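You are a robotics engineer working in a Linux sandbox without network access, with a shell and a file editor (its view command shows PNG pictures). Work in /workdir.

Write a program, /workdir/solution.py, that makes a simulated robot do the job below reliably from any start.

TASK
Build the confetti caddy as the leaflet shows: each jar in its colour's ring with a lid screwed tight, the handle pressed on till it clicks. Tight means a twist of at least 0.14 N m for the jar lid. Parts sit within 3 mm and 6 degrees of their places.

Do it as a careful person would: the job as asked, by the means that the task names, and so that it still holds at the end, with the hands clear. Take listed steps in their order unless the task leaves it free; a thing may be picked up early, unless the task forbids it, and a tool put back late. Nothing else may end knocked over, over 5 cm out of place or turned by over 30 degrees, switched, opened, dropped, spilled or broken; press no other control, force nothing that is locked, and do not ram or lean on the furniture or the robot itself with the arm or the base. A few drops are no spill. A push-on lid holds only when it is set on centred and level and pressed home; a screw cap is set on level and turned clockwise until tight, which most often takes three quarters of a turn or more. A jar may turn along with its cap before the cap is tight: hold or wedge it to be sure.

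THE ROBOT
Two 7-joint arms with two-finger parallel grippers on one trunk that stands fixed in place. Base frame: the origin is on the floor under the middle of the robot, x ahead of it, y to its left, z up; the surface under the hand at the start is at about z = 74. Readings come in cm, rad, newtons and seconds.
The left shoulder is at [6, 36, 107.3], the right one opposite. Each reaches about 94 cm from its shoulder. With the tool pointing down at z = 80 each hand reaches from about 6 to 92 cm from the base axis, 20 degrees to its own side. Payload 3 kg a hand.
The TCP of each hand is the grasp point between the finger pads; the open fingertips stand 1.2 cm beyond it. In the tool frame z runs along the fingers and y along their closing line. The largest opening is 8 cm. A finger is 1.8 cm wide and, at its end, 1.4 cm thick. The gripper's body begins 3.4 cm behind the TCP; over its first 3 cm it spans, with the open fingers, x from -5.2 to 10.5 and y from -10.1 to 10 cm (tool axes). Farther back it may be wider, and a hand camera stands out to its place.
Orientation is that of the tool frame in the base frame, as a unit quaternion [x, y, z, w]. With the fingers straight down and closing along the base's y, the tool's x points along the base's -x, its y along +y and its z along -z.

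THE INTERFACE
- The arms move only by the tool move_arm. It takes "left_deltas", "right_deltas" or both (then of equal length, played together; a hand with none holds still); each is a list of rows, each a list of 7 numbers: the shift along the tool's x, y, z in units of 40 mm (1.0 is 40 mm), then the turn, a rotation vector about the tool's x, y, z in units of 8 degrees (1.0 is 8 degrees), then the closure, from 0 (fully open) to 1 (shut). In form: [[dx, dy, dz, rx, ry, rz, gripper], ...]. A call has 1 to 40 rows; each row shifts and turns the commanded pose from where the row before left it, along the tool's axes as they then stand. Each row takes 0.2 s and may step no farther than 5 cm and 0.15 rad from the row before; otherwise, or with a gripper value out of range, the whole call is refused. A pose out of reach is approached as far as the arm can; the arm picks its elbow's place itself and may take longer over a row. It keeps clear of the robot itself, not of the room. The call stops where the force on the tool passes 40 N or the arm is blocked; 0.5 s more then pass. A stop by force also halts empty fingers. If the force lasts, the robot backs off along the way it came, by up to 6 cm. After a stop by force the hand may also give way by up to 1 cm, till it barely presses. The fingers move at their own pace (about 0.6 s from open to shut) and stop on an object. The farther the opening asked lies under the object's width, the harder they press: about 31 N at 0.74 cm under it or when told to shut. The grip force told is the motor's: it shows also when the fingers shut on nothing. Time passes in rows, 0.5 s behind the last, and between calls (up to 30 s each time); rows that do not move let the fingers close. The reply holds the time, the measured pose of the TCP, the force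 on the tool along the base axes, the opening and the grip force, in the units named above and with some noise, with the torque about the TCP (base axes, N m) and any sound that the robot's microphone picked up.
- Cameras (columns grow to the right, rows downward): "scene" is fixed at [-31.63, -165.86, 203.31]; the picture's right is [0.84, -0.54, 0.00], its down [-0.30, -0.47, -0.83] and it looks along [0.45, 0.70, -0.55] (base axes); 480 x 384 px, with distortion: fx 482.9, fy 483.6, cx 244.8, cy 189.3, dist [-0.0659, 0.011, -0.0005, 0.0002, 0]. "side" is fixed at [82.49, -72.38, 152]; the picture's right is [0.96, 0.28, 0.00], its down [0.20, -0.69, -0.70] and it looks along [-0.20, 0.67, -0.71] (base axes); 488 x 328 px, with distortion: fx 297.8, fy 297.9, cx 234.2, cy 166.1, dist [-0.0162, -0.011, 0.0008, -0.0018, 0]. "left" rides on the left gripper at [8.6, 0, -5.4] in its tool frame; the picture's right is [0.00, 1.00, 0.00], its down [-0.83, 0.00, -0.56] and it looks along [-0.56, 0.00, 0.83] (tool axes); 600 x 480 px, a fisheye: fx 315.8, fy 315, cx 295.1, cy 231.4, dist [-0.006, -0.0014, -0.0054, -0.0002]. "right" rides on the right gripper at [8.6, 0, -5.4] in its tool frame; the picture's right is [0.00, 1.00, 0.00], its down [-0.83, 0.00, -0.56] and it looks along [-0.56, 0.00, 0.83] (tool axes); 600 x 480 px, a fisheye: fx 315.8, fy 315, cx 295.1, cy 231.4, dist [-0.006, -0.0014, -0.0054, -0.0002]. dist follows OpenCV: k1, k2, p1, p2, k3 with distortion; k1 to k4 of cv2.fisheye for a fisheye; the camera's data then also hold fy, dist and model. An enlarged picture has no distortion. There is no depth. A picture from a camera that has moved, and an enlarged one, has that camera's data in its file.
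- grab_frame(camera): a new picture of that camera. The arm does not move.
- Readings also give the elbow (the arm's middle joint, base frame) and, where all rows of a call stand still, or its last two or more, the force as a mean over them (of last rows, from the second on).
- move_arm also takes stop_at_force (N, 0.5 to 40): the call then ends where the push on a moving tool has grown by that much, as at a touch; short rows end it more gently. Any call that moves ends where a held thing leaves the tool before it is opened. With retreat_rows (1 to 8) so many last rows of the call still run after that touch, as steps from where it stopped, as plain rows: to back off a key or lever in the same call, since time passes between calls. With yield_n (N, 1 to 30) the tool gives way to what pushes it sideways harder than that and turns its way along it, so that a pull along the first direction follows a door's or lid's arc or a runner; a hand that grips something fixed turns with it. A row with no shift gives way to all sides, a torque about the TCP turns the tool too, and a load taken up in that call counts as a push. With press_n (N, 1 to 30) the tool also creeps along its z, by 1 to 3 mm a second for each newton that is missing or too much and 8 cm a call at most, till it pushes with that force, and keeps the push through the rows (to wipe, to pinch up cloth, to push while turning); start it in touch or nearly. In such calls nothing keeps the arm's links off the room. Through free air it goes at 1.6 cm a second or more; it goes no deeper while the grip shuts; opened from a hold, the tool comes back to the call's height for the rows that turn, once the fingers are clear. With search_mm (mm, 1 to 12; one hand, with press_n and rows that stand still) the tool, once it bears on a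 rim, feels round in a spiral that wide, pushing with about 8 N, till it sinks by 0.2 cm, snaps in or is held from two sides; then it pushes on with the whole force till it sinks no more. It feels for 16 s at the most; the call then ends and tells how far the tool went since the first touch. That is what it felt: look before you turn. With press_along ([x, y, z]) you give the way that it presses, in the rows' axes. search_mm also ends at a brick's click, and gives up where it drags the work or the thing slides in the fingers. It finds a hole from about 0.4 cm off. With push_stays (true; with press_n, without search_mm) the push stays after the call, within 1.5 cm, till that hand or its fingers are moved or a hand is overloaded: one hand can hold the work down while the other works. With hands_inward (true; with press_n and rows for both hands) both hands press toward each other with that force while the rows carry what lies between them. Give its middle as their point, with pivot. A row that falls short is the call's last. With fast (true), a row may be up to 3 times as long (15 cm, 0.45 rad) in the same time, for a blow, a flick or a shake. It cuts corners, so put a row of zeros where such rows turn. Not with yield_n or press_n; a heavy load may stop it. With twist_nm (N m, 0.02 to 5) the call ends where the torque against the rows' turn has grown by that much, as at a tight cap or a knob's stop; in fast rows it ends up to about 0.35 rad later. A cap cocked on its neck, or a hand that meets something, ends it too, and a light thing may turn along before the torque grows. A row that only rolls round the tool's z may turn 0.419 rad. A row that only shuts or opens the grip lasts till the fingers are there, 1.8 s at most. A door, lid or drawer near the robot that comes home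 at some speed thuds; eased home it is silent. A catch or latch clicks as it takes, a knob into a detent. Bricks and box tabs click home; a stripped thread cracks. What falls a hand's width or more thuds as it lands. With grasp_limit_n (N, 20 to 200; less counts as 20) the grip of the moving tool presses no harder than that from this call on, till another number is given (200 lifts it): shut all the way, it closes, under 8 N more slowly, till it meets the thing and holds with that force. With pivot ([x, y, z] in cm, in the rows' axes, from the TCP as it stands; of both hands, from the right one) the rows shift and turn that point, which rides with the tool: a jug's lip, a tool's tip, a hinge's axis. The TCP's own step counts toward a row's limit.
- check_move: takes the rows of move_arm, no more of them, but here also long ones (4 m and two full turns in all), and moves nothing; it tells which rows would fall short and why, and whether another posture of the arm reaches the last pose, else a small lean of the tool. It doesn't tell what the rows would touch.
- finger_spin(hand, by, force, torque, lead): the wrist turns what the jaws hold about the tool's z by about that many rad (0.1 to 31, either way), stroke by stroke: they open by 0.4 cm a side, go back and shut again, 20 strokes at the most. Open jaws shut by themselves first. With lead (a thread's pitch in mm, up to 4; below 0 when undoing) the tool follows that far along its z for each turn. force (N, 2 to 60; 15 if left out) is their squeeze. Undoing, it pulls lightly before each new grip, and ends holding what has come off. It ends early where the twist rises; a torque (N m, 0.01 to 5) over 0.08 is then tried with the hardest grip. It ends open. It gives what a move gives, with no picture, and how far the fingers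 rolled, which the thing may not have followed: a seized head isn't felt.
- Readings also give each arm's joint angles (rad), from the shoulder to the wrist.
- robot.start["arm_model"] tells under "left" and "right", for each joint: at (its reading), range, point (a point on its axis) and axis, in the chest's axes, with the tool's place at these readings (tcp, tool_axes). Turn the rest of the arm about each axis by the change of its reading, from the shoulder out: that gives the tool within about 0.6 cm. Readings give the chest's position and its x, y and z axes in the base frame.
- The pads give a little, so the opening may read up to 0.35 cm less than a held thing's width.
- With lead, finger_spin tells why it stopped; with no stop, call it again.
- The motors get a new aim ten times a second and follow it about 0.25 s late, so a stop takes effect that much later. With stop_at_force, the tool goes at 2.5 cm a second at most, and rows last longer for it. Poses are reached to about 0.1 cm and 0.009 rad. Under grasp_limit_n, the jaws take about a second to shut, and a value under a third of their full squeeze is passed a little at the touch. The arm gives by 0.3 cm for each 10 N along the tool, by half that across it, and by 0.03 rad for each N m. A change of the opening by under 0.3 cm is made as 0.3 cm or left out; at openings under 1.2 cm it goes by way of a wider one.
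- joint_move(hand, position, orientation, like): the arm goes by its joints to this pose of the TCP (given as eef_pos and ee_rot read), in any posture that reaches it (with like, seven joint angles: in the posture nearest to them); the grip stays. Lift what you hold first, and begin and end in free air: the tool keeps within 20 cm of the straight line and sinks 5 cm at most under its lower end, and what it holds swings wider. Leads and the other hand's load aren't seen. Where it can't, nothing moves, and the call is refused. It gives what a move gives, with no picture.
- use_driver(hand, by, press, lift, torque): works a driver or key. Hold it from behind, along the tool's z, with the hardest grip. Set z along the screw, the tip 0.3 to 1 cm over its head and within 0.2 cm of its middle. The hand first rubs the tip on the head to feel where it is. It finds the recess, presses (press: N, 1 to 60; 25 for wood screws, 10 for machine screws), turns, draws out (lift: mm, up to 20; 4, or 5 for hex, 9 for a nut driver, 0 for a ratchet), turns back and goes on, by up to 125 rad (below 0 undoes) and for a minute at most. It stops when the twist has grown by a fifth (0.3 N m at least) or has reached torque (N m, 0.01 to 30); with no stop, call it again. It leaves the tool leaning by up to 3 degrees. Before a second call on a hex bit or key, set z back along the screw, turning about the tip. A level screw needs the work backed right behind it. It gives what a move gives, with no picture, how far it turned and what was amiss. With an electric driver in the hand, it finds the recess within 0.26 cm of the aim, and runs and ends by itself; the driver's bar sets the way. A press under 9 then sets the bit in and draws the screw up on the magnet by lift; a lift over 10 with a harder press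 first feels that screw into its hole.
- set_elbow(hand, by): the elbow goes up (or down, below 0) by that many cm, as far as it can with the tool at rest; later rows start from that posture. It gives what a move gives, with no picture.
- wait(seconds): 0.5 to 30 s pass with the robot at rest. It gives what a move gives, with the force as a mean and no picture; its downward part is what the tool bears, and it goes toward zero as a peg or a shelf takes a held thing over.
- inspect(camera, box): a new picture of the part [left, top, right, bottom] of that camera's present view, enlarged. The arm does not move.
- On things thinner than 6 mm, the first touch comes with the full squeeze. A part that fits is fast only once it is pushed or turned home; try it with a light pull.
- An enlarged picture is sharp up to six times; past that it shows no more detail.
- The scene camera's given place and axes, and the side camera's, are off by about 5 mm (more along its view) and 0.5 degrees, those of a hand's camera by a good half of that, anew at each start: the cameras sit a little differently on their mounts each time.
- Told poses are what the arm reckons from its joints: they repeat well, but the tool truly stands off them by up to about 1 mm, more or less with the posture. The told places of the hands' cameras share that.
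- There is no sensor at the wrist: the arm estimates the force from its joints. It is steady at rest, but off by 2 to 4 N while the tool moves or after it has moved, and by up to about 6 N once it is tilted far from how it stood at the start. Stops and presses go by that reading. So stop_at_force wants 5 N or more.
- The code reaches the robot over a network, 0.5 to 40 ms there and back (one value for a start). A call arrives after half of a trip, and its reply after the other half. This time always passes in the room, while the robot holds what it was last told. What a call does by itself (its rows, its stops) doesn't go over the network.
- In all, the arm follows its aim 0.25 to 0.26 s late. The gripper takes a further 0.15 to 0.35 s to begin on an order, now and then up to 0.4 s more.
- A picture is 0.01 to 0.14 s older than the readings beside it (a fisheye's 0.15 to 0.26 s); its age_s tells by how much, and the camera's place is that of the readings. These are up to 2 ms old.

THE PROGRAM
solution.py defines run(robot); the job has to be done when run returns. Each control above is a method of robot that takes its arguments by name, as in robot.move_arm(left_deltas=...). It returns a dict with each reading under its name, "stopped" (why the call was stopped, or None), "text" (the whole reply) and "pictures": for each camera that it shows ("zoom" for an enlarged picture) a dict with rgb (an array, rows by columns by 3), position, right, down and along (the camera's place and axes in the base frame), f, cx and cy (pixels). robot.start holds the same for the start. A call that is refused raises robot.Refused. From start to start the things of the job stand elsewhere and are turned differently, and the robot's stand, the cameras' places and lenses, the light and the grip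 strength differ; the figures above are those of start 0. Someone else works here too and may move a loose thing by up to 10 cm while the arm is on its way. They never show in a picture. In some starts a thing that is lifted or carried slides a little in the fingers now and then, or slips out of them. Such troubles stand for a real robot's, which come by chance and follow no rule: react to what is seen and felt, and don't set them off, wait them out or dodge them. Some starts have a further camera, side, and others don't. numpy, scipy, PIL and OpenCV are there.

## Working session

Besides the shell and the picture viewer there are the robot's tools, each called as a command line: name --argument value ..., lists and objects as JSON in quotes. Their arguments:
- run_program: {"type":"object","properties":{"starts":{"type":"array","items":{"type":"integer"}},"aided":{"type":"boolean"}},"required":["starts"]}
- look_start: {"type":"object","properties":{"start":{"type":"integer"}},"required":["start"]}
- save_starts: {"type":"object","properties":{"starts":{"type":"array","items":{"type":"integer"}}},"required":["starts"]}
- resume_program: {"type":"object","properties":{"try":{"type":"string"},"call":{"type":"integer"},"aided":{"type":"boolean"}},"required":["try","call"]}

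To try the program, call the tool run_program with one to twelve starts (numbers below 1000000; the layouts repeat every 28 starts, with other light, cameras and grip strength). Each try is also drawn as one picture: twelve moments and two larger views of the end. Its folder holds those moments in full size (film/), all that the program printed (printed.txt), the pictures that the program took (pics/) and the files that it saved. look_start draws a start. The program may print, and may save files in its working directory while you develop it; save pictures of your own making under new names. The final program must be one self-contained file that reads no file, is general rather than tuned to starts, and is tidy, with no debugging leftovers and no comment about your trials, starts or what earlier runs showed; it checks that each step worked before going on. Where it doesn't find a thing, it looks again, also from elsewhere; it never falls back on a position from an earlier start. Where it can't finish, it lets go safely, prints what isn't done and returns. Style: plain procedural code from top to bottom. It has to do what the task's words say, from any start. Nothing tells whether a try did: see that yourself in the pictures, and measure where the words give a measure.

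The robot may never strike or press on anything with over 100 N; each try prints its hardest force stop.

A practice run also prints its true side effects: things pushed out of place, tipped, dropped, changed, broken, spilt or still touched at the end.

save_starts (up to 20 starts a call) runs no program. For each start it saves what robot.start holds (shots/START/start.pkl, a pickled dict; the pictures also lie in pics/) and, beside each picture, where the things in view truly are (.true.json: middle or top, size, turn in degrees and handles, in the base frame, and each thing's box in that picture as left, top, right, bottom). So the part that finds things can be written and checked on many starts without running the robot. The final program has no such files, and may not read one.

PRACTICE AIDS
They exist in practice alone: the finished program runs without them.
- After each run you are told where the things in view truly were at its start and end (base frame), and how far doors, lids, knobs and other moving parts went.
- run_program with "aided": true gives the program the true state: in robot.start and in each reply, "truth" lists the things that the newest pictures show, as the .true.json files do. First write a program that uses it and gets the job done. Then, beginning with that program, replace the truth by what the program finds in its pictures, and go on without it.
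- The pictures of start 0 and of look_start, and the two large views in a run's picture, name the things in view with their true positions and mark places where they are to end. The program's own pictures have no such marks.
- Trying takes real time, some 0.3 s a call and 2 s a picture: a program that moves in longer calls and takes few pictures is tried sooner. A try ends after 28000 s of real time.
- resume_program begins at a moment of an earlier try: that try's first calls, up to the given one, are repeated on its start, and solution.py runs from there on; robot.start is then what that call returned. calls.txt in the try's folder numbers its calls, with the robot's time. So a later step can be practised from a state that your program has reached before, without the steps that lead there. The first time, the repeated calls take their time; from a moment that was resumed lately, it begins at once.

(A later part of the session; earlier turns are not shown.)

View /workdir/tmp/m.png

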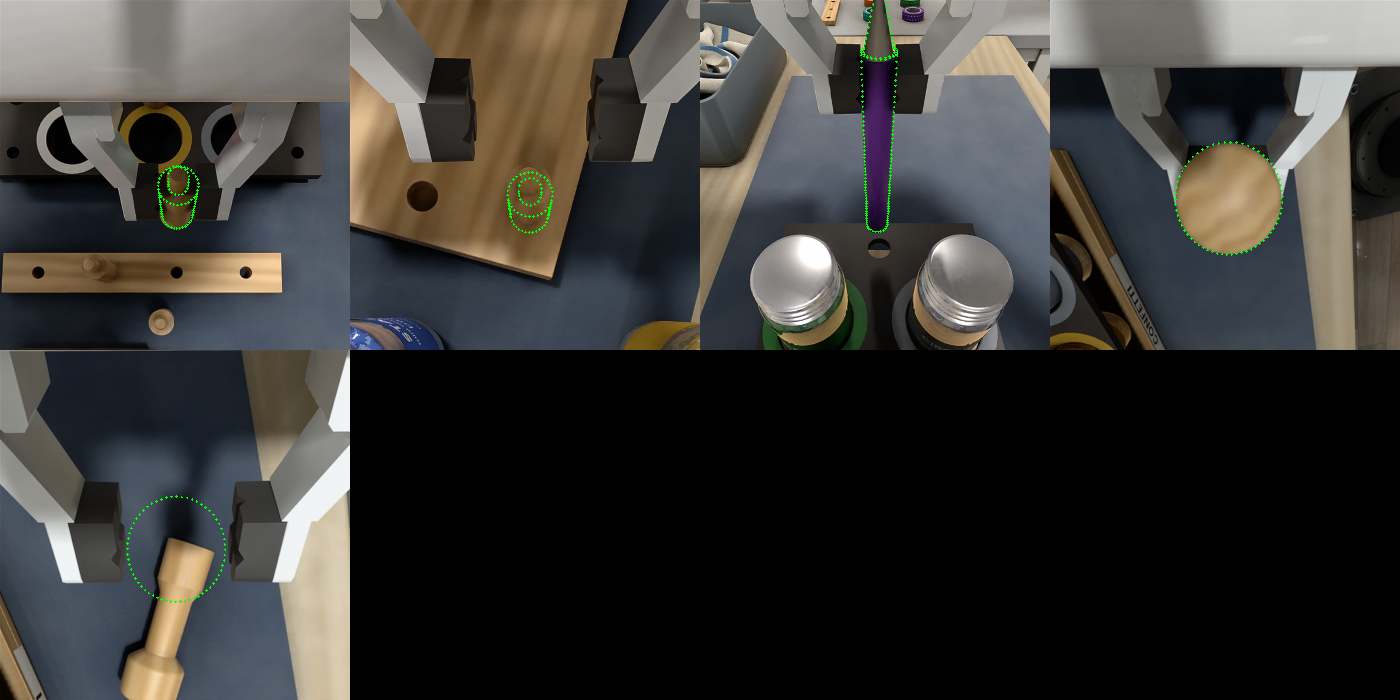

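```bash
cd /workdir && wc -l src/*.py && cat mk.sh && cat src/00_head.py src/10_vision.py
```

```text
  151 src/00_head.py
  270 src/10_vision.py
  192 src/20_find.py
  127 src/30_arms.py
  193 src/40_plan.py
  129 src/50_survey.py
  234 src/60_handle.py
  197 src/70_job.py
   45 src/90_debug.py
 1538 total
#!/bin/bash
# mk.sh [extra files]: practice build; mk.sh final: build without the logging
if [ "$1" = final ]; then cat src/[0-7]*.py | grep -v '#dbg$' > solution.py; else cat src/*.py "$@" > solution.py; fi
python -m py_compile solution.py && wc -l solution.py
"""Builds the confetti caddy: pillars, well plate, jars, lids, scoop, pen and handle, in the leaflet's order.

Lengths are in cm, angles in rad unless a name or comment says degrees. A pose is (position, rotation matrix);
a turned part's z axis points to its upper end.
"""
import contextlib
import functools
import itertools

import cv2
import numpy as np
from scipy.optimize import least_squares, linear_sum_assignment
from scipy.spatial.transform import Rotation

HANDS = ('left', 'right')
SIDE = {'left': 1, 'right': -1}
OTHER = {'left': 'right', 'right': 'left'}
UP = np.array([0., 0., 1.])
LEVEL = np.eye(3)
DOWN = np.diag([-1., 1., -1.])
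SHOULDERS = {'left': np.array([6, 36, 107.3]), 'right': np.array([6, -36, 107.3])}
PARKED = {hand: (np.array([60., 54 * SIDE[hand], 99]), DOWN) for hand in HANDS}
CAMERA_PLACE = np.array([8.6, 0, -5.4])
CAMERA_AXES = np.array([[0, 1, 0], [-.827, 0, -.562], [-.562, 0, .827]])

TABLE, MAT_TOP, BASE_TOP, POST_TOP = 74., 74.8, 76.6, 84.
SLABS = {'mat': (16.5, 43.5, MAT_TOP), 'base': (6.25, 12.5, BASE_TOP), 'rack': (1.5, 10.5, 76.), 'stand': (1.5, 5, 77.)}
PILLAR_HOLES = [(4.5, -9.8), (4.5, 9.8), (-4.5, -10.7), (-4.5, 10.7)]
TOOL_HOLES = {'pen': (0, -10.6), 'scoop': (0, 10.6)}
RINGS = {'pink': (3.4, 6.2), 'blue': (3.4, 0), 'green': (3.4, -6.2),
         'white': (-3.4, 6.2), 'gold': (-3.4, 0), 'silver': (-3.4, -6.2)}

# What the cameras see of each turned part: (radius, height) from its lower end to its upper end.
LOOKS = {name: np.array(profile, float) for name, profile in {
    'pillar': [(0, -2.4), (.25, -2.4), (.39, -2.15), (.39, -1.5), (.8, -1.5), (.8, 1.5), (.39, 1.5), (.39, 2.15),
               (.25, 2.4), (0, 2.4)],
    'jar': [(0, -4.28), (1.87, -4.28), (1.9, -3.16), (1.91, 1.44), (1.8, 3.1), (1.37, 3.54), (1.37, 4.13), (0, 4.13)],
    'closed jar': [(0, -4.28), (1.87, -4.28), (1.9, -3.16), (1.91, 1.44), (1.8, 3.1), (1.69, 3.5), (1.6, 4.8), (0, 4.8)],
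    'lid': [(0, -.68), (1.69, -.68), (1.6, .62), (0, .62)],
    'scoop': [(0, -5.2), (.55, -5.2), (.55, 2), (1.05, 2.9), (1.05, 5.2), (.92, 5.2), (.92, 3), (0, 3)],
    'pen': [(0, -5.6), (.58, -5.6), (.58, 3.9), (.5, 3.9), (.1, 5.6), (0, 5.6)],
    'post': [(0, -1.8), (.4, -1.8), (.4, -.25), (.28, 0), (0, 0)],
    'handle': [(0, -2), (.42, -2), (.42, -3.97), (1.1, -3.97), (1.1, -2.22), (.8, -1.55), (.8, 1.18), (1.5, 1.84),
               (1.5, 3.48), (1.3, 3.73), (.6, 4.08), (0, 4.08)]}.items()}

# Weakens changes of brightness against changes of colour, so that shadows count for less.
SHADELESS = (np.eye(3) - .6 / 3).astype(np.float32)
# Tints (see tint) as they differ from that of the base's wood, and which of them each kind of part shows.
TINTS = {'mat': (-.3, .49), 'table': (-.11, .15), 'wood': (.03, -.08), 'white': (-.17, .35), 'gold': (.08, -1.15),
         'pink': (.22, .52), 'blue': (-.5, .9), 'green': (-.7, -.1), 'orange': (.55, -1.3), 'purple': (.6, 1.3)}
LENGTHS = {'pillar': 4.8, 'jar': 8.8, 'closed jar': 9.2, 'lid': 1.4, 'scoop': 10.4, 'pen': 11.2, 'handle': 8.2}

# The room that each part takes, as cylinders: (radius, from height, to height).
BULK = {'pillar': [(.8, -1.5, 1.5), (.39, -2.4, 2.4)], 'jar': [(1.9, -4.4, 3.1), (1.7, 3.1, 3.3), (1.5, 3.3, 4.4)],
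        'closed jar': [(1.9, -4.4, 3.1), (1.7, 3.1, 4.85)],
        'lid': [(1.7, -.7, .7)], 'scoop': [(.55, -5.2, 2.4), (1.05, 2.9, 5.2)], 'pen': [(.58, -5.6, 5.6)],
        'handle': [(1.1, -4, -2.1), (.8, -2.1, 1.6), (1.5, 1.8, 3.55), (1.1, 3.55, 4.05)], 'plate': [(1.1, 0, 2.2)]}
# Where each part can be gripped: (height of the pads' middle, width, steepest slant in degrees, cost).
BODY_GRIPS = [(1.5, 3.8, 135, 2), (-1, 3.8, 135, 2), (-3, 3.8, 135, 3), (-3.8, 3.8, 135, 4)]
GRIPS = {'pillar': [(.85, 1.6, 30, 0), (.4, 1.6, 135, .3)],
         'jar': [(4.35, 3, 7.5, 0), (4.5, 3, 22.5, .1), (4.7, 3, 52.5, .3), *BODY_GRIPS],
         'closed jar': [(4.65, 3.4, 7.5, 0), (4.85, 3.4, 22.5, .3), (5, 3.4, 52.5, 1), *BODY_GRIPS],
         'lid': [(.5, 3.4, 7.5, 0), (.7, 3.4, 22.5, .3), (.85, 3.4, 30, 1)],
         'scoop': [(4.2, 2.1, 112.5, 0)], 'pen': [(3, 1.16, 112.5, 0), (3.6, 1.16, 45, .5)],
         'handle': [(2.75, 3, 135, 0), (0, 1.6, 135, .5), (-3, 2.2, 135, 1.5)],
         'plate': [(1.3, 2.2, 7.5, 0), (1.55, 2.2, 30, .2)]}
LYING = {'pillar': 90, 'jar': 90, 'closed jar': 90, 'handle': 86, 'scoop': 86, 'pen': 90}
AROUND = np.arange(24) * np.pi / 12
OPENING = 1.2
REGRASP = 4
LID_ON_JAR = 4.15

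# The seats, in the leaflet's order: (what fits, place on the base, height of the seated part, depth, what marks it).
SEATS = {**{f'pillar {i + 1}': ('pillar', place, 78.1, .9, 'pin hole') for i, place in enumerate(PILLAR_HOLES)},
         'well plate': ('plate', (0, 0), 80.2, 4.4, 'pins'),
         **{f'{colour} jar': ('jar', place, 81., 3.7, 'ring') for colour, place in RINGS.items()},
         **{f'{colour} lid': ('lid', place, 85.5, .7, 'jar') for colour, place in RINGS.items()},
         'scoop': ('scoop', TOOL_HOLES['scoop'], 80.8, 4.6, 'tool hole'),
         'pen': ('pen', TOOL_HOLES['pen'], 81.2, 4.6, 'tool hole'),
         'handle': ('handle', (0, 0), 86.4, 1.6, 'post')}
MARK_HEIGHTS = {'pin hole': 0, 'ring': 3.6, 'tool hole': 3.6, 'jar': 4.4, 'post': 7.2}

mounts = {hand: np.zeros(6) for hand in HANDS}
readings = {}
scene = {}
stock = [('scoop', ('orange',)), ('pen', ('purple', 'pink')), ('jar', ('pink',)), ('jar', ('blue',)), ('jar', ('green',)),
         ('jar', ('gold', 'wood')), *[('jar', ('white',))] * 2, *[('lid', ('white',))] * 6, ('handle', ('wood',)),
         *[('pillar', ('wood',))] * 4]
parts = []
loads = {}
sounds = []
closures = {hand: 0. for hand in HANDS}


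class Trouble(Exception):
    """Something is not as it should be; the job goes on after a new look at everything."""


# ---------------------------------------------------------------- geometry

def unit(v):
    return v / (np.linalg.norm(v, axis=-1, keepdims=True) + 1e-12)


def turn(vector):
    return Rotation.from_rotvec(vector).as_matrix()


def compose(a, b):
    return a[0] + a[1] @ b[0], a[1] @ b[1]


def invert(pose):
    return -pose[1].T @ pose[0], pose[1].T


def heading(angle):
    return np.array([np.cos(angle), np.sin(angle), 0])


def tipped(tilt, bearing):
    """The rotation that leans the upward axis by tilt toward a bearing."""
    return turn(tilt * np.cross(UP, heading(bearing)))


def swing(start, end):
    """The shortest turn from one direction to another, as a rotation vector."""
    return unit(np.cross(start, end)) * np.arccos(np.clip(start @ end, -1, 1))


def tilt_of(pose):
    return np.arccos(np.clip(pose[1][2, 2], -1, 1))


def hand_boxes(width):
    """The gripper as boxes (lowest corner, highest corner) in the tool frame; the first six are the fingers."""
    fingers = [(.9, 1.4, -.65, 1.15), (1, 2, -1.6, -.65), (1.05, 2.6, -3.4, -1.6)]
    boxes = [[(-x, min(s * width / 2, s * (width / 2 + thick)), low), (x, max(s * width / 2, s * (width / 2 + thick)), high)]
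             for x, thick, low, high in fingers for s in (-1, 1)]
    boxes += [[(-1.6, -10.3, -4.8), (1.6, 10.3, -3.4)], [(-2, -10.3, -11.3), (2, 10.3, -4.8)],
              [(-5.2, -1.6, -10.5), (-2, 1.6, -4.3)], [(7.3, -1.5, -8.3), (10.7, 1.5, -4.5)],
              [(2, -1, -10), (7.5, 1, -6.5)]]
    return np.array(boxes, float)


def box_points(low, high, spacing):
    axes = [np.linspace(a, b, int((b - a) / spacing) + 2) for a, b in zip(low, high)]
    points = np.stack(np.meshgrid(*axes), -1).reshape(-1, 3)
    return points[((points == low) | (points == high)).any(1)]


# ---------------------------------------------------------------- pictures and model edges

def make_view(picture, hand, width):
    """A hand camera's picture with its geometry; what the gripper hides is blanked."""
    view = dict(hand=hand, told_eye=np.array(picture['position'], float), rgb=np.ascontiguousarray(picture['rgb']),
                told_axes=np.array([picture[k] for k in ('right', 'down', 'along')], float),
                f=(picture['f'], picture.get('fy', picture['f'])), middle=(picture['cx'], picture['cy']),
                fisheye=picture['dist'].tolist() if picture.get('model') == 'fisheye' else None, floor=0, fields={})
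    apply_mount(view)
    hidden = (picture['rgb'].max(2) == 0).astype(np.uint8) * bool(view['fisheye'])
    hidden = cv2.dilate(cv2.morphologyEx(hidden, cv2.MORPH_OPEN, np.ones((9, 9))), np.ones((9, 9)))
    palm = [[(-1.6, y, -4.8), (1.6, y + 2, -3.4)] for y in range(-10, 10, 2)]
    for low, high in [*hand_boxes(width)[:6], *np.array(palm)]:
        corners = view['told_eye'] + (box_points(low, high, 9) - CAMERA_PLACE) @ CAMERA_AXES.T @ view['told_axes']
        cover(hidden, view, corners)
    view['smooth'] = cv2.GaussianBlur(np.float32(view['rgb']), (0, 0), .7 if view['fisheye'] else 1.2)
    view['smooth'][hidden > 0] = np.nan
    return view


def cover(mask, view, points):
    cv2.fillConvexPoly(mask, cv2.convexHull(np.clip(project(view, points), -2e4, 2e4).astype(np.int32)), 1)


def apply_mount(view):
    """Corrects the told camera pose by the measured error of the camera's mount."""
    error = mounts[view['hand']]
    view['eye'] = view['told_eye'] + error[:3] @ view['told_axes']
    view['axes'] = turn(error[3:]).T @ view['told_axes']


def project(view, points):
    q = (points - view['eye']).astype(np.float32) @ view['axes'].T.astype(np.float32)
    x, y, z = q[..., 0], q[..., 1], q[..., 2]
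    if view['fisheye']:
        k1, k2, k3, k4 = view['fisheye']
        r = np.sqrt(x * x + y * y) + 1e-6
        t = np.minimum(np.arctan2(r, z), 1.3)
        s = t * t
        scale = t * (1 + s * (k1 + s * (k2 + s * (k3 + s * k4)))) / r
    else:
        scale = 1 / np.maximum(z, .01)
    return np.stack([x * scale * view['f'][0] + view['middle'][0], y * scale * view['f'][1] + view['middle'][1]], -1)


def sample(image, pixels, outside=np.nan, blend=cv2.INTER_LINEAR):
    flat = pixels.reshape(-1, 2).astype(np.float32)
    padded = np.resize(flat, (len(flat) // 1000 + 1, 1000, 2))
    values = cv2.remap(image, padded, None, blend, borderValue=(outside,) * 4)
    return values.reshape(-1, *image.shape[2:])[:len(flat)].reshape(pixels.shape[:-1] + image.shape[2:])


def circle_edges(x, y, z, radius, count=24):
    a = np.arange(count) * 2 * np.pi / count
    out = np.stack([np.cos(a), np.sin(a), 0 * a], 1)
    return np.hstack([[x, y, z] + radius * out, np.cross(UP, out)])


def rectangle_edges(half_x, half_y, z):
    along_y = [[s * half_x, y, z, 0, 1, 0] for s in (-1, 1) for y in np.linspace(-.9, .9, 16) * half_y]
    along_x = [[x, s * half_y, z, 1, 0, 0] for s in (-1, 1) for x in np.linspace(-.8, .8, 8) * half_x]
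    return np.array(along_y + along_x, float)


HOLE_EDGES = ([circle_edges(x, y, 0, .42) for x, y in PILLAR_HOLES]
              + [circle_edges(x, y, 0, .65) for x, y in TOOL_HOLES.values()])
FLAT_EDGES = {name: rectangle_edges(x, y, 0) for name, (x, y, _) in SLABS.items()}
FLAT_EDGES['base'] = np.vstack([FLAT_EDGES['base'], *HOLE_EDGES])
FLAT_EDGES['ring'] = np.vstack([circle_edges(0, 0, 0, 2.04), circle_edges(0, 0, 0, 2.75)])
FLAT_EDGES['plate'] = np.vstack([FLAT_EDGES['ring'] + [x, y, 0, 0, 0, 0] for x, y in RINGS.values()])
FLAT_EDGES['pin hole'], FLAT_EDGES['tool hole'] = circle_edges(0, 0, 0, .42), circle_edges(0, 0, 0, .71)


@functools.cache
def surface(kind):
    """Points on a part, in its own frame."""
    points = [circle_edges(0, 0, z, radius, 16)[:, :3] for radius, low, high in BULK[kind]
              for z in np.linspace(low, high, int((high - low) / .5) + 2)]
    return np.vstack(points + [box_points((-6.25, -12.5, -.6), (6.25, 12.5, 0), 1.5)] * (kind == 'plate'))


def radius_at(profile, heights):
    outer = profile[np.argmin(profile[:, 1]):np.argmax(profile[:, 1]) + 2]
    return np.interp(heights, np.maximum.accumulate(outer[:, 1]) + np.arange(len(outer)) * 1e-6, outer[:, 0], 0, 0)


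def turned_edges(kind, eye, spacing):
    """The outline and the sharp rims that an eye sees of a turned shape, as points and tangents."""
    profile = LOOKS[kind]
    far, bearing = np.hypot(eye[0], eye[1]) + 1e-6, np.arctan2(eye[1], eye[0])
    steps = np.diff(profile, axis=0)
    normals = unit(steps[:, ::-1] * [1, -1])
    facing = lambda i, j, a: normals[i, 0] * (far * np.cos(a) - profile[j, 0]) + normals[i, 1] * (eye[2] - profile[j, 1]) > 0
    found = []
    for i, ((r, h), step, (out, up)) in enumerate(zip(profile, steps, normals)):
        length = np.linalg.norm(step)
        cosine = (r * out - up * (eye[2] - h)) / (out * far) if out > .01 else 2
        if abs(cosine) < 1:
            count = int(length * np.hypot(far, (eye[2] - h) * .5) / np.hypot(far, eye[2] - h) / spacing + .5)
            found += [[r + step[0] * t, h + step[1] * t, side * np.arccos(cosine), step[0] / length, step[1] / length, 0]
                      for t in (np.arange(count) + .5) / max(count, 1) for side in (-1, 1)]
        if i and r > 0:
            a = np.linspace(-np.pi, np.pi, max(8, int(2 * np.pi * r / spacing)), endpoint=False) + .1
            before, after = facing(i - 1, i, a), facing(i, i, a)
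            convex = steps[i - 1, 0] * step[1] - steps[i - 1, 1] * step[0] > 0
            crease = before & after & ('jar' in kind or normals[i - 1] @ normals[i] < .3)
            found += [[r, h, x, 0, 0, 1] for x in a[crease | (convex & (before != after))]]
    r, h, a, t_out, t_up, t_round = np.array(found).T[..., None]
    out = np.hstack([np.cos(a + bearing), np.sin(a + bearing), 0 * a])
    points = r * out + h * UP
    ray = points[:, None] + unit(eye - points)[:, None] * np.geomspace(.15, 9, 24)[:, None]
    inside = np.hypot(ray[..., 0], ray[..., 1]) < radius_at(profile, ray[..., 2]) - .03
    return np.hstack([points, t_out * out + t_up * UP + t_round * np.cross(UP, out)])[~inside.any(1)]


def edges(kind, pose, view, spacing=.25):
    """The edges of a part that a view should show; what is sunk into a hole is left out."""
    p, R = pose
    local = FLAT_EDGES[kind] if kind in FLAT_EDGES else turned_edges(kind, (view['eye'] - p) @ R, spacing)
    points, tangents = p + local[:, :3] @ R.T, local[:, 3:] @ R.T
    shown = points[:, 2] > min(view['floor'], p[2]) - .3
    return points[shown], tangents[shown]


def edge_offsets(view, points, tangents, span):
    """How far the nearest strong edge of the picture lies from each model edge, in which direction, and its weight."""
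    across = unit(np.cross(points - view['eye'], tangents))
    pixel = np.linalg.norm(points - view['eye'], axis=1) / view['f'][0]
    reach = np.maximum(span, 2.5 * pixel)
    t = np.linspace(-1, 1, 33)
    line = points[:, None] + (reach[:, None] * t)[..., None] * across[:, None]
    step = (np.maximum(pixel, span / 16)[:, None] * across)[:, None]
    slide = (np.maximum(1.5 * pixel, .05)[:, None] * tangents)[:, None]
    read = lambda shift: sample(view['smooth'], project(view, line + shift))
    change = np.linalg.norm(sum(read(k * slide + step) - read(k * slide - step) for k in (-1, 0, 1)) @ SHADELESS, axis=2) / 3
    change = np.where(np.isfinite(change).all(1, keepdims=True), change, 0)
    peak = (change[:, 1:-1] >= change[:, :-2]) & (change[:, 1:-1] > change[:, 2:])
    merit = peak * np.sqrt(change[:, 1:-1]) * (1 - .5 * t[1:-1] ** 2)
    i, n = merit.argmax(1) + 1, np.arange(len(points))
    a, b, c = change[n, i - 1], change[n, i], change[n, i + 1]
    offset = reach * (t[i] + np.clip((a - c) / (2 * np.minimum(a - 2 * b + c, -1e-6)), -.5, .5) / 16)
    faint = 3 + .06 * np.nan_to_num(read(0)[n, i]).mean(1)
    weight = (merit.max(1) > 0) * b ** 2 / (b ** 2 + faint ** 2) / (1 + (2 * offset / reach) ** 2) ** 2
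    return offset, across, weight / (8 * np.hypot(.5 * pixel, .02) ** 2)


def fit(kind, pose, views, freedom, span=.4, frame=LEVEL):
    """Fits a pose to the pictures. freedom: the expected error in shift and turn along the frame's axes."""
    p, R = pose
    basis = np.kron(np.eye(2), frame) * freedom
    state = np.zeros(6)
    for reach in [span, span, *np.geomspace(span, .1, 7)]:
        normal, target = np.eye(6), -state
        for view in views:
            points, tangents = edges(kind, (p, R), view)
            offset, across, weight = edge_offsets(view, points, tangents, reach)
            rows = np.hstack([across, np.cross(points - p, across)]) @ basis
            normal, target = normal + (rows.T * weight) @ rows, target + (rows.T * weight) @ offset
        state = state + np.linalg.solve(normal, target)
        change = basis @ state
        p, R = pose[0] + change[:3], turn(change[3:]) @ pose[1]
    return p, R


def edge_field(view, blur):
    """The direction of the picture's edges as a doubled angle; its length is near 1000 on a clear edge."""
    blur = round(max(blur, 1.) * 2) / 2
    if blur not in view['fields']:
        smooth = cv2.GaussianBlur(np.log(np.float32(view['rgb']) + 10) @ SHADELESS, (0, 0), blur)
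        gx, gy = (cv2.Sobel(smooth, -1, *order, scale=blur / 8) for order in ((1, 0), (0, 1)))
        xx, yy, xy = (gx * gx).sum(2), (gy * gy).sum(2), (gx * gy).sum(2)
        field = np.dstack([xx - yy, 2 * xy]) / (xx + yy + .03 ** 2)[..., None]
        view['fields'][blur] = np.int16(1000 * field * np.isfinite(view['smooth'][..., :1]))
    return view['fields'][blur]


def edge_scores(view, kind, R, centres, blur):
    """How well the picture's edges match the part at each of some neighbouring places (1 at best)."""
    middle = centres.mean(0)
    points, tangents = edges(kind, (middle, R), view, .3 + 1.5 * blur)
    du, dv = unit(project(view, points + .1 * tangents) - project(view, points)).T
    field = edge_field(view, blur * view['f'][0] / np.linalg.norm(middle - view['eye']))
    found = sample(field, project(view, centres[:, None] + (points - middle)), 0)
    return (found[..., 0] @ (dv * dv - du * du) - found[..., 1] @ (2 * du * dv)) / (1000 * len(points))


def share_seen(kind, pose, view):
    return np.isfinite(sample(view['smooth'], project(view, edges(kind, pose, view)[0]))[:, 0]).mean()


def match(kind, pose, views):
    """How well the edges of a part at this pose show in the pictures: near 0 by chance, 1 at best."""
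    total = sum(edge_scores(view, kind, pose[1], pose[0][None], .07)[0] for view in views)
    return total / max(sum(share_seen(kind, pose, view) for view in views), .4 * min(len(views), 3), .4)


def flat_grid(middle, half_x, half_y, step):
    xs, ys = (np.arange(-int(half / step), int(half / step) + 1) * step for half in (half_x, half_y))
    return middle + np.stack(np.broadcast_arrays(xs[:, None], ys, 0), -1)


def lock_on(kind, pose, views, reach, step=.12, turns=(LEVEL,), frame=LEVEL):
    """Shifts a pose along a frame's x and y, by reach at most, and turns it to where its edges match the pictures best."""
    centres = pose[0] + flat_grid(0, reach, reach, step).reshape(-1, 3) @ frame.T
    scores = np.array([sum(edge_scores(view, kind, R @ pose[1], centres, step) for view in views) for R in turns])
    which, where = np.unravel_index(scores.argmax(), scores.shape)
    return centres[where], turns[which] @ pose[1]


def tint(rgb):
    """Colour without brightness: log(red / green) and log(blue / green)."""
    logs = np.log(rgb + 3)
    return logs[..., ::2] - logs[..., 1:2]


def middle_value(values):
    """The median over the first axis, leaving out what is not seen."""
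    ordered, count = np.sort(values, 0), np.isfinite(values).sum(0, keepdims=True)
    return np.take_along_axis(ordered, count // 2, 0)[0]


def find_slab(name, views, middle, half_x, half_y, yaws):
    """Finds the blue mat on the wooden table, or a wooden slab on the mat, by its size."""
    size_x, size_y, top = SLABS[name]
    step, best = .25, (-np.inf, None)
    for yaw in yaws:
        places = flat_grid(0, half_x + 3, half_y + 3, step) @ turn(UP * yaw).T + [*middle[:2], top]
        colours = [tint(sample(view['smooth'], project(view, places))) for view in views]
        warmth = middle_value(np.array([c[..., 0] - c[..., 1] for c in colours]))
        neutral = np.nanpercentile(warmth, [10, 90]).mean()
        warm = np.nan_to_num(np.clip((warmth - neutral) * 4, -1, 1)) * (-1 if name == 'mat' else 1)
        sizes = [(int(2 * (size_y + m) / step) | 1, int(2 * (size_x + m) / step) | 1) for m in (-1.5, 0, 1.5)]
        core, slab, around = (cv2.boxFilter(warm, -1, size, normalize=False, borderType=cv2.BORDER_CONSTANT) for size in sizes)
        areas = np.diff(np.prod(sizes, 1))
        score = ((slab - core) / areas[0] - (around - slab) / areas[1]) / 2
        if score.max() > best[0]:
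            best = score.max(), (places.reshape(-1, 3)[score.argmax()], turn(UP * yaw))
    return best[1], best[0]


def calibrate(views, base):
    """Finds the base's pose and the mount errors of both hand cameras from views of the base's holes."""
    holes = np.array([(x, y, 0) for x, y in [*PILLAR_HOLES, *TOOL_HOLES.values()]], float)
    sights = []
    for view in views:
        seen = np.isfinite(sample(view['smooth'], project(view, base[0] + holes @ base[1].T))[:, 0])
        if seen.sum() >= 4:
            pose = lock_on('base', base, [view], 2, .2, turn(np.arange(-.1, .11, .02)[:, None] * UP))
            pose = fit('base', pose, [view], [.5, .5, .5, .01, .01, .02], .35)
            if match('base', pose, [view]) > .6:
                sights.append((view, holes[seen], (pose[0] + holes[seen] @ pose[1].T - view['eye']) @ view['axes'].T))
    spread = np.array(([.3] * 3 + [.007] * 3) * 2 + [3, 3, .03, .1])

    def misfit(x):
        errors = [x / spread]
        for view, local, sight in sights:
            mount = x[6 * HANDS.index(view['hand']):][:6]
            places = base[0] + x[12:15] + local @ (turn(UP * x[15]) @ base[1]).T
            expected = ((places - view['told_eye']) @ view['told_axes'].T - mount[:3]) @ turn(mount[3:])
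            errors.append(np.cross(unit(sight), expected).ravel() / (.12 if view['fisheye'] else .08))
        return np.concatenate(errors)

    x = least_squares(misfit, np.zeros(16), x_scale=spread, loss='soft_l1', f_scale=2).x
    mounts.update(left=x[:6], right=x[6:12])
    for view in views:
        apply_mount(view)
    counts = [sum(view['hand'] == hand for view, _, _ in sights) for hand in HANDS]
    return (base[0] + x[12:15], turn(UP * x[15]) @ base[1]), min(counts)
```

```bash
cd /workdir && cat src/20_find.py
```

```text
# ---------------------------------------------------------------- finding the parts

def others(*skipped):
    return [part for part in parts if not any(part is other for other in skipped)]


def slabs(*skipped):
    """What lies flat on the table: (pose of the top's middle, half sizes)."""
    plates = [part for part in others(*skipped) if part['kind'] == 'plate']
    return [(scene[name], *SLABS[name][:2]) for name in SLABS if name in scene] + [(part['pose'], 6.25, 12.5) for part in plates]


def ground(points):
    """The height of the table, or of what lies flat on it, under some points."""
    return np.max([np.where((np.abs((points - p) @ R)[..., :2] < size).all(-1), p[2], TABLE) for (p, R), *size in slabs()], 0)


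def part_in(name):
    return next((part for part in parts if part['seat'] == name), None)


def seat_for(name):
    _, place, height, depth, mark = SEATS[name]
    p, R = compose(scene['base'], (np.array([*place, height - BASE_TOP]), LEVEL))
    return dict(name=name, pose=(p, R), depth=depth, mark=mark)


def sits_in(part, name):
    p, R = compose(invert(seat_for(name)['pose']), part['pose'])
    return np.linalg.norm(p) < .45 and tilt_of((p, R)) < .1


def resting(kind, places, R):
    """The middles of a part that rests at these places in this attitude."""
    axis = R[:, 2]
    rims = np.array([(radius, height) for radius, *ends in BULK[kind] for height in ends])
    lowest = rims @ [unit(axis[2] * axis - UP), axis]
    lowest = lowest[lowest[:, 2].argmin()]
    height = ground(places + lowest)
    if axis[2] > .99 and kind == 'pillar':
        height = height - .9 * (height > MAT_TOP + .5)
    if axis[2] > .99 and kind in TOOL_HOLES:
        height = np.minimum(height, MAT_TOP)
    return np.concatenate([places[..., :2], (height - lowest[2])[..., None]], -1)


def colour_map(view):
    """For each pixel, the number of the nearest of the TINTS, counted from 1; 0 where the picture is blanked."""
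    if 'colours' not in view['fields']:
        tints = tint(np.float32(cv2.medianBlur(view['rgb'], 5))) - scene['wood'][view['hand']]
        nearest = np.argmin([((tints - np.float32(t)) ** 2).sum(2) for t in TINTS.values()], 0)
        view['fields']['colours'] = np.uint8((nearest + 1) * np.isfinite(view['smooth'][..., 0]))
    return view['fields']['colours']


def colour_share(colours, views, points):
    """The share of the views in which each point has one of these colours."""
    wanted = np.array([False] + [name in colours for name in TINTS])
    shown = np.array([sample(colour_map(view), project(view, points), 0, cv2.INTER_NEAREST) for view in views])
    return wanted[shown].sum(0) / np.maximum((shown > 0).sum(0), min(len(views), 2))


def spine(kind, pose, count=5):
    return pose[0][..., None, :] + np.linspace(-.28, .28, count)[:, None] * LENGTHS[kind] * pose[1][:, 2]


def within(part, points, margin):
    x, y, z = np.moveaxis((points - part['pose'][0]) @ part['pose'][1], -1, 0)
    return np.any([(np.hypot(x, y) < radius + margin) & (low - margin < z) & (z < high + margin)
                   for radius, low, high in BULK[part['kind']]], 0)


def unobstructed(view, kind, point, *skipped):
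    """A copy of a view of something at a point, in which the parts that may stand before it are blanked."""
    hidden, sight = np.zeros(view['smooth'].shape[:2], np.uint8), point - view['eye']
    floor = point[2] if kind in FLAT_EDGES else min(ground(point), point[2])
    for part in others(*skipped):
        p, R = part['pose']
        points = p + surface(part['kind']) @ R.T
        points = points[(points[:, 2] > floor + .15) & (unit(points - view['eye']) @ view['axes'][2] > .3)]
        if len(points) and (kind in FLAT_EDGES or np.linalg.norm((p - view['eye'])[:2]) < np.linalg.norm(sight[:2]) + 1):
            cover(hidden, view, points)
    hidden = cv2.dilate(hidden, np.ones((5, 5)))
    return dict(view, smooth=np.where(hidden[..., None], np.nan, view['smooth']), floor=floor, fields={})


def best_views(views, point, count):
    """The nearest views that show a point."""
    showing = [view for view in views if np.isfinite(sample(view['smooth'], project(view, point))).all()]
    return sorted(showing, key=lambda view: np.linalg.norm(view['eye'] - point))[:count]


def search(kind, colours, views, attitudes, share):
    """Tries a kind of part all over the work surface; gives the poses that match the pictures, the best first."""
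    mat = scene['mat']
    places = mat[0] + flat_grid(0, SLABS['mat'][0] + 11, SLABS['mat'][1] + 11, .3).reshape(-1, 3) @ mat[1].T
    middles = resting(kind, places, attitudes[0])
    free = colour_share(colours, views, middles) > share - .1
    for part in parts:
        free[free] = ~within(part, middles[free], .2)
    places, found = places[free], []
    tiles = np.floor(places[:, :2] / 4) @ [1, 1000]
    for R in attitudes:
        middles = resting(kind, places, R)
        likely = colour_share(colours, views, spine(kind, (middles, R))).mean(1) > share
        for tile in np.unique(tiles[likely]):
            centres = middles[likely & (tiles == tile)]
            scores = sum(edge_scores(view, kind, R, centres, .15) for view in best_views(views, centres.mean(0), 4)) / 4
            found.append((np.max(scores), (centres[np.argmax(scores)], R)))
    kept = []
    for score, pose in sorted(found, key=lambda pair: -pair[0]):
        if score > .15 and sum(np.linalg.norm(pose[0] - other[0]) < 2 for other in kept) < 2:
            kept.append(pose)
    return kept


def settle(kind, pose, views):
    """Fits a resting part to the pictures; gives its pose and how well it matches."""
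    upright = abs(pose[1][2, 2]) > .99
    pose = fit(kind, pose, views, [.4, .4, .05, 0, 0, 0] if upright else [.5, .5, .3, .15, .15, .15])
    return pose, match(kind, pose, views)


def attitudes_at(kind, degrees):
    bearings = np.radians(np.arange(0, 180 if (kind, degrees) == ('pillar', 90) else 360, 45 if kind == 'lid' else 15))
    return [tipped(np.radians(degrees), bearing) for bearing in (bearings if degrees % 180 else [0])]


def find_parts(kind, colours, count, views):
    """Adds the parts of a kind that are not known yet, trying the likeliest attitudes first."""
    rounds = {'lid': [(0, 20), (90,)], 'handle': [(0, 87)], 'pillar': [(0,), (90, 75, 60)]}.get(kind, [(0,), (90, 78, 66, 54)])
    wanted = lambda: count - sum((part['kind'], part['colours']) == (kind, colours) for part in parts)
    seats = [seat_for(name)['pose'] for name in SEATS if SEATS[name][0] in kind and not part_in(name)]
    for tilts, share in itertools.product(rounds, (.65, .4)):
        if wanted():
            poses = [pose for tilt in tilts for pose in search(kind, colours, views, attitudes_at(kind, tilt), share)[:25]]
            poses += [pose for pose in seats if colour_share(colours, views, raised(pose, LENGTHS[kind] * .3)[0]) > share]
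            fits = [settle(kind, pose, [dict(view, floor=ground(pose[0])) for view in best_views(views, pose[0], 4)]) for pose in poses]
            for pose, quality in sorted(fits, key=lambda pair: -pair[1] - .05 * (abs(pair[0][1][2, 2]) > .999)):
                overlaps = any(within(part, spine(kind, pose), .3).any() for part in parts)
                if not overlaps: LOG.append((kind, tilts, wanted(), pose, quality))  #dbg
                if wanted() and quality > (.3 if share > .5 else .4) and not overlaps:
                    parts.append(dict(kind=kind, colours=colours, pose=pose, name=kind, seat=None))


def tints_at(views, points):
    return middle_value(np.vstack([tint(sample(view['smooth'], project(view, points))) for view in views]))


def find_plate(views):
    """Adds the loose well plate, found by its six rings; their colours tell which way round it lies."""
    step, (p, R) = .3, scene['mat']
    places = flat_grid(p + UP * (BASE_TOP - MAT_TOP), 27, 51, step)
    rings = np.zeros(places.shape[:2], np.float32)
    for tile in itertools.product(*([slice(i, i + 20) for i in range(0, n, 20)] for n in rings.shape)):
        centres = places[tile].reshape(-1, 3)
        for view in best_views(views, centres.mean(0), 4):
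            rings[tile] += edge_scores(view, 'ring', LEVEL, centres, .15).reshape(rings[tile].shape)
    turns = turn(np.radians(np.arange(-90, 90, 2))[:, None] * UP)
    shifts = np.round(np.array(list(RINGS.values())) @ turns[:, :2, :2].transpose(0, 2, 1) / step).astype(int)
    scores = np.array([sum(np.roll(rings, -shift, (0, 1)) for shift in six) for six in shifts])
    which, *where = np.unravel_index(scores.argmax(), scores.shape)
    views = best_views(views, places[tuple(where)], 5)
    p, R = fit('plate', (places[tuple(where)], turns[which]), views, [.4, .4, .1, .005, .005, .04])
    blue, gold = (tints_at(views, p + circle_edges(*RINGS[name], 0, 2.4)[:, :3] @ R.T)[1] for name in ('blue', 'gold'))
    LOG.append(('plate', match('plate', (p, R), views), blue, gold))  #dbg
    if match('plate', (p, R), views) > .35:
        parts.append(dict(kind='plate', colours=(), pose=(p, R if blue > gold else R * [-1, -1, 1]), name='plate', seat=None))


def label_shade(jar, views):
    """How much brighter a jar's label is than the confetti above it."""
    (p, R), shades = jar['pose'], []
    for view in best_views(views, p, 6):
        view, axis = unobstructed(view, 'jar', p, jar), R[:, 2]
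        facing = unit(np.cross(axis, np.cross(view['eye'] - p, axis)))
        front = p + 1.9 * turn(np.linspace(-.7, .7, 7)[:, None] * axis) @ facing
        label, confetti = (sample(view['smooth'], project(view, front + np.linspace(*band, 9)[:, None, None] * axis))
                           for band in ((-1.5, 1.1), (1.8, 2.8)))
        shades.append(np.log(middle_value(label.sum(2)) / middle_value(confetti.sum(2))))
    return middle_value(np.concatenate(shades))


def name_jars(views):
    """Names the jars by colour. Silver and white differ in their labels, so both are named only when both are known."""
    pale = [part for part in parts if 'jar' in part['kind'] and part['colours'] == ('white',)]
    loose = sorted((jar for jar in pale if not jar['seat']), key=lambda jar: label_shade(jar, views))
    for jar, name in zip(loose * (len(pale) == 2), [name for name in ('silver jar', 'white jar') if not part_in(name)]):
        jar['name'] = name
    for part in parts:
        if 'jar' in part['kind'] and part['colours'] != ('white',):
            part['name'] = part['colours'][0] + ' jar'
```

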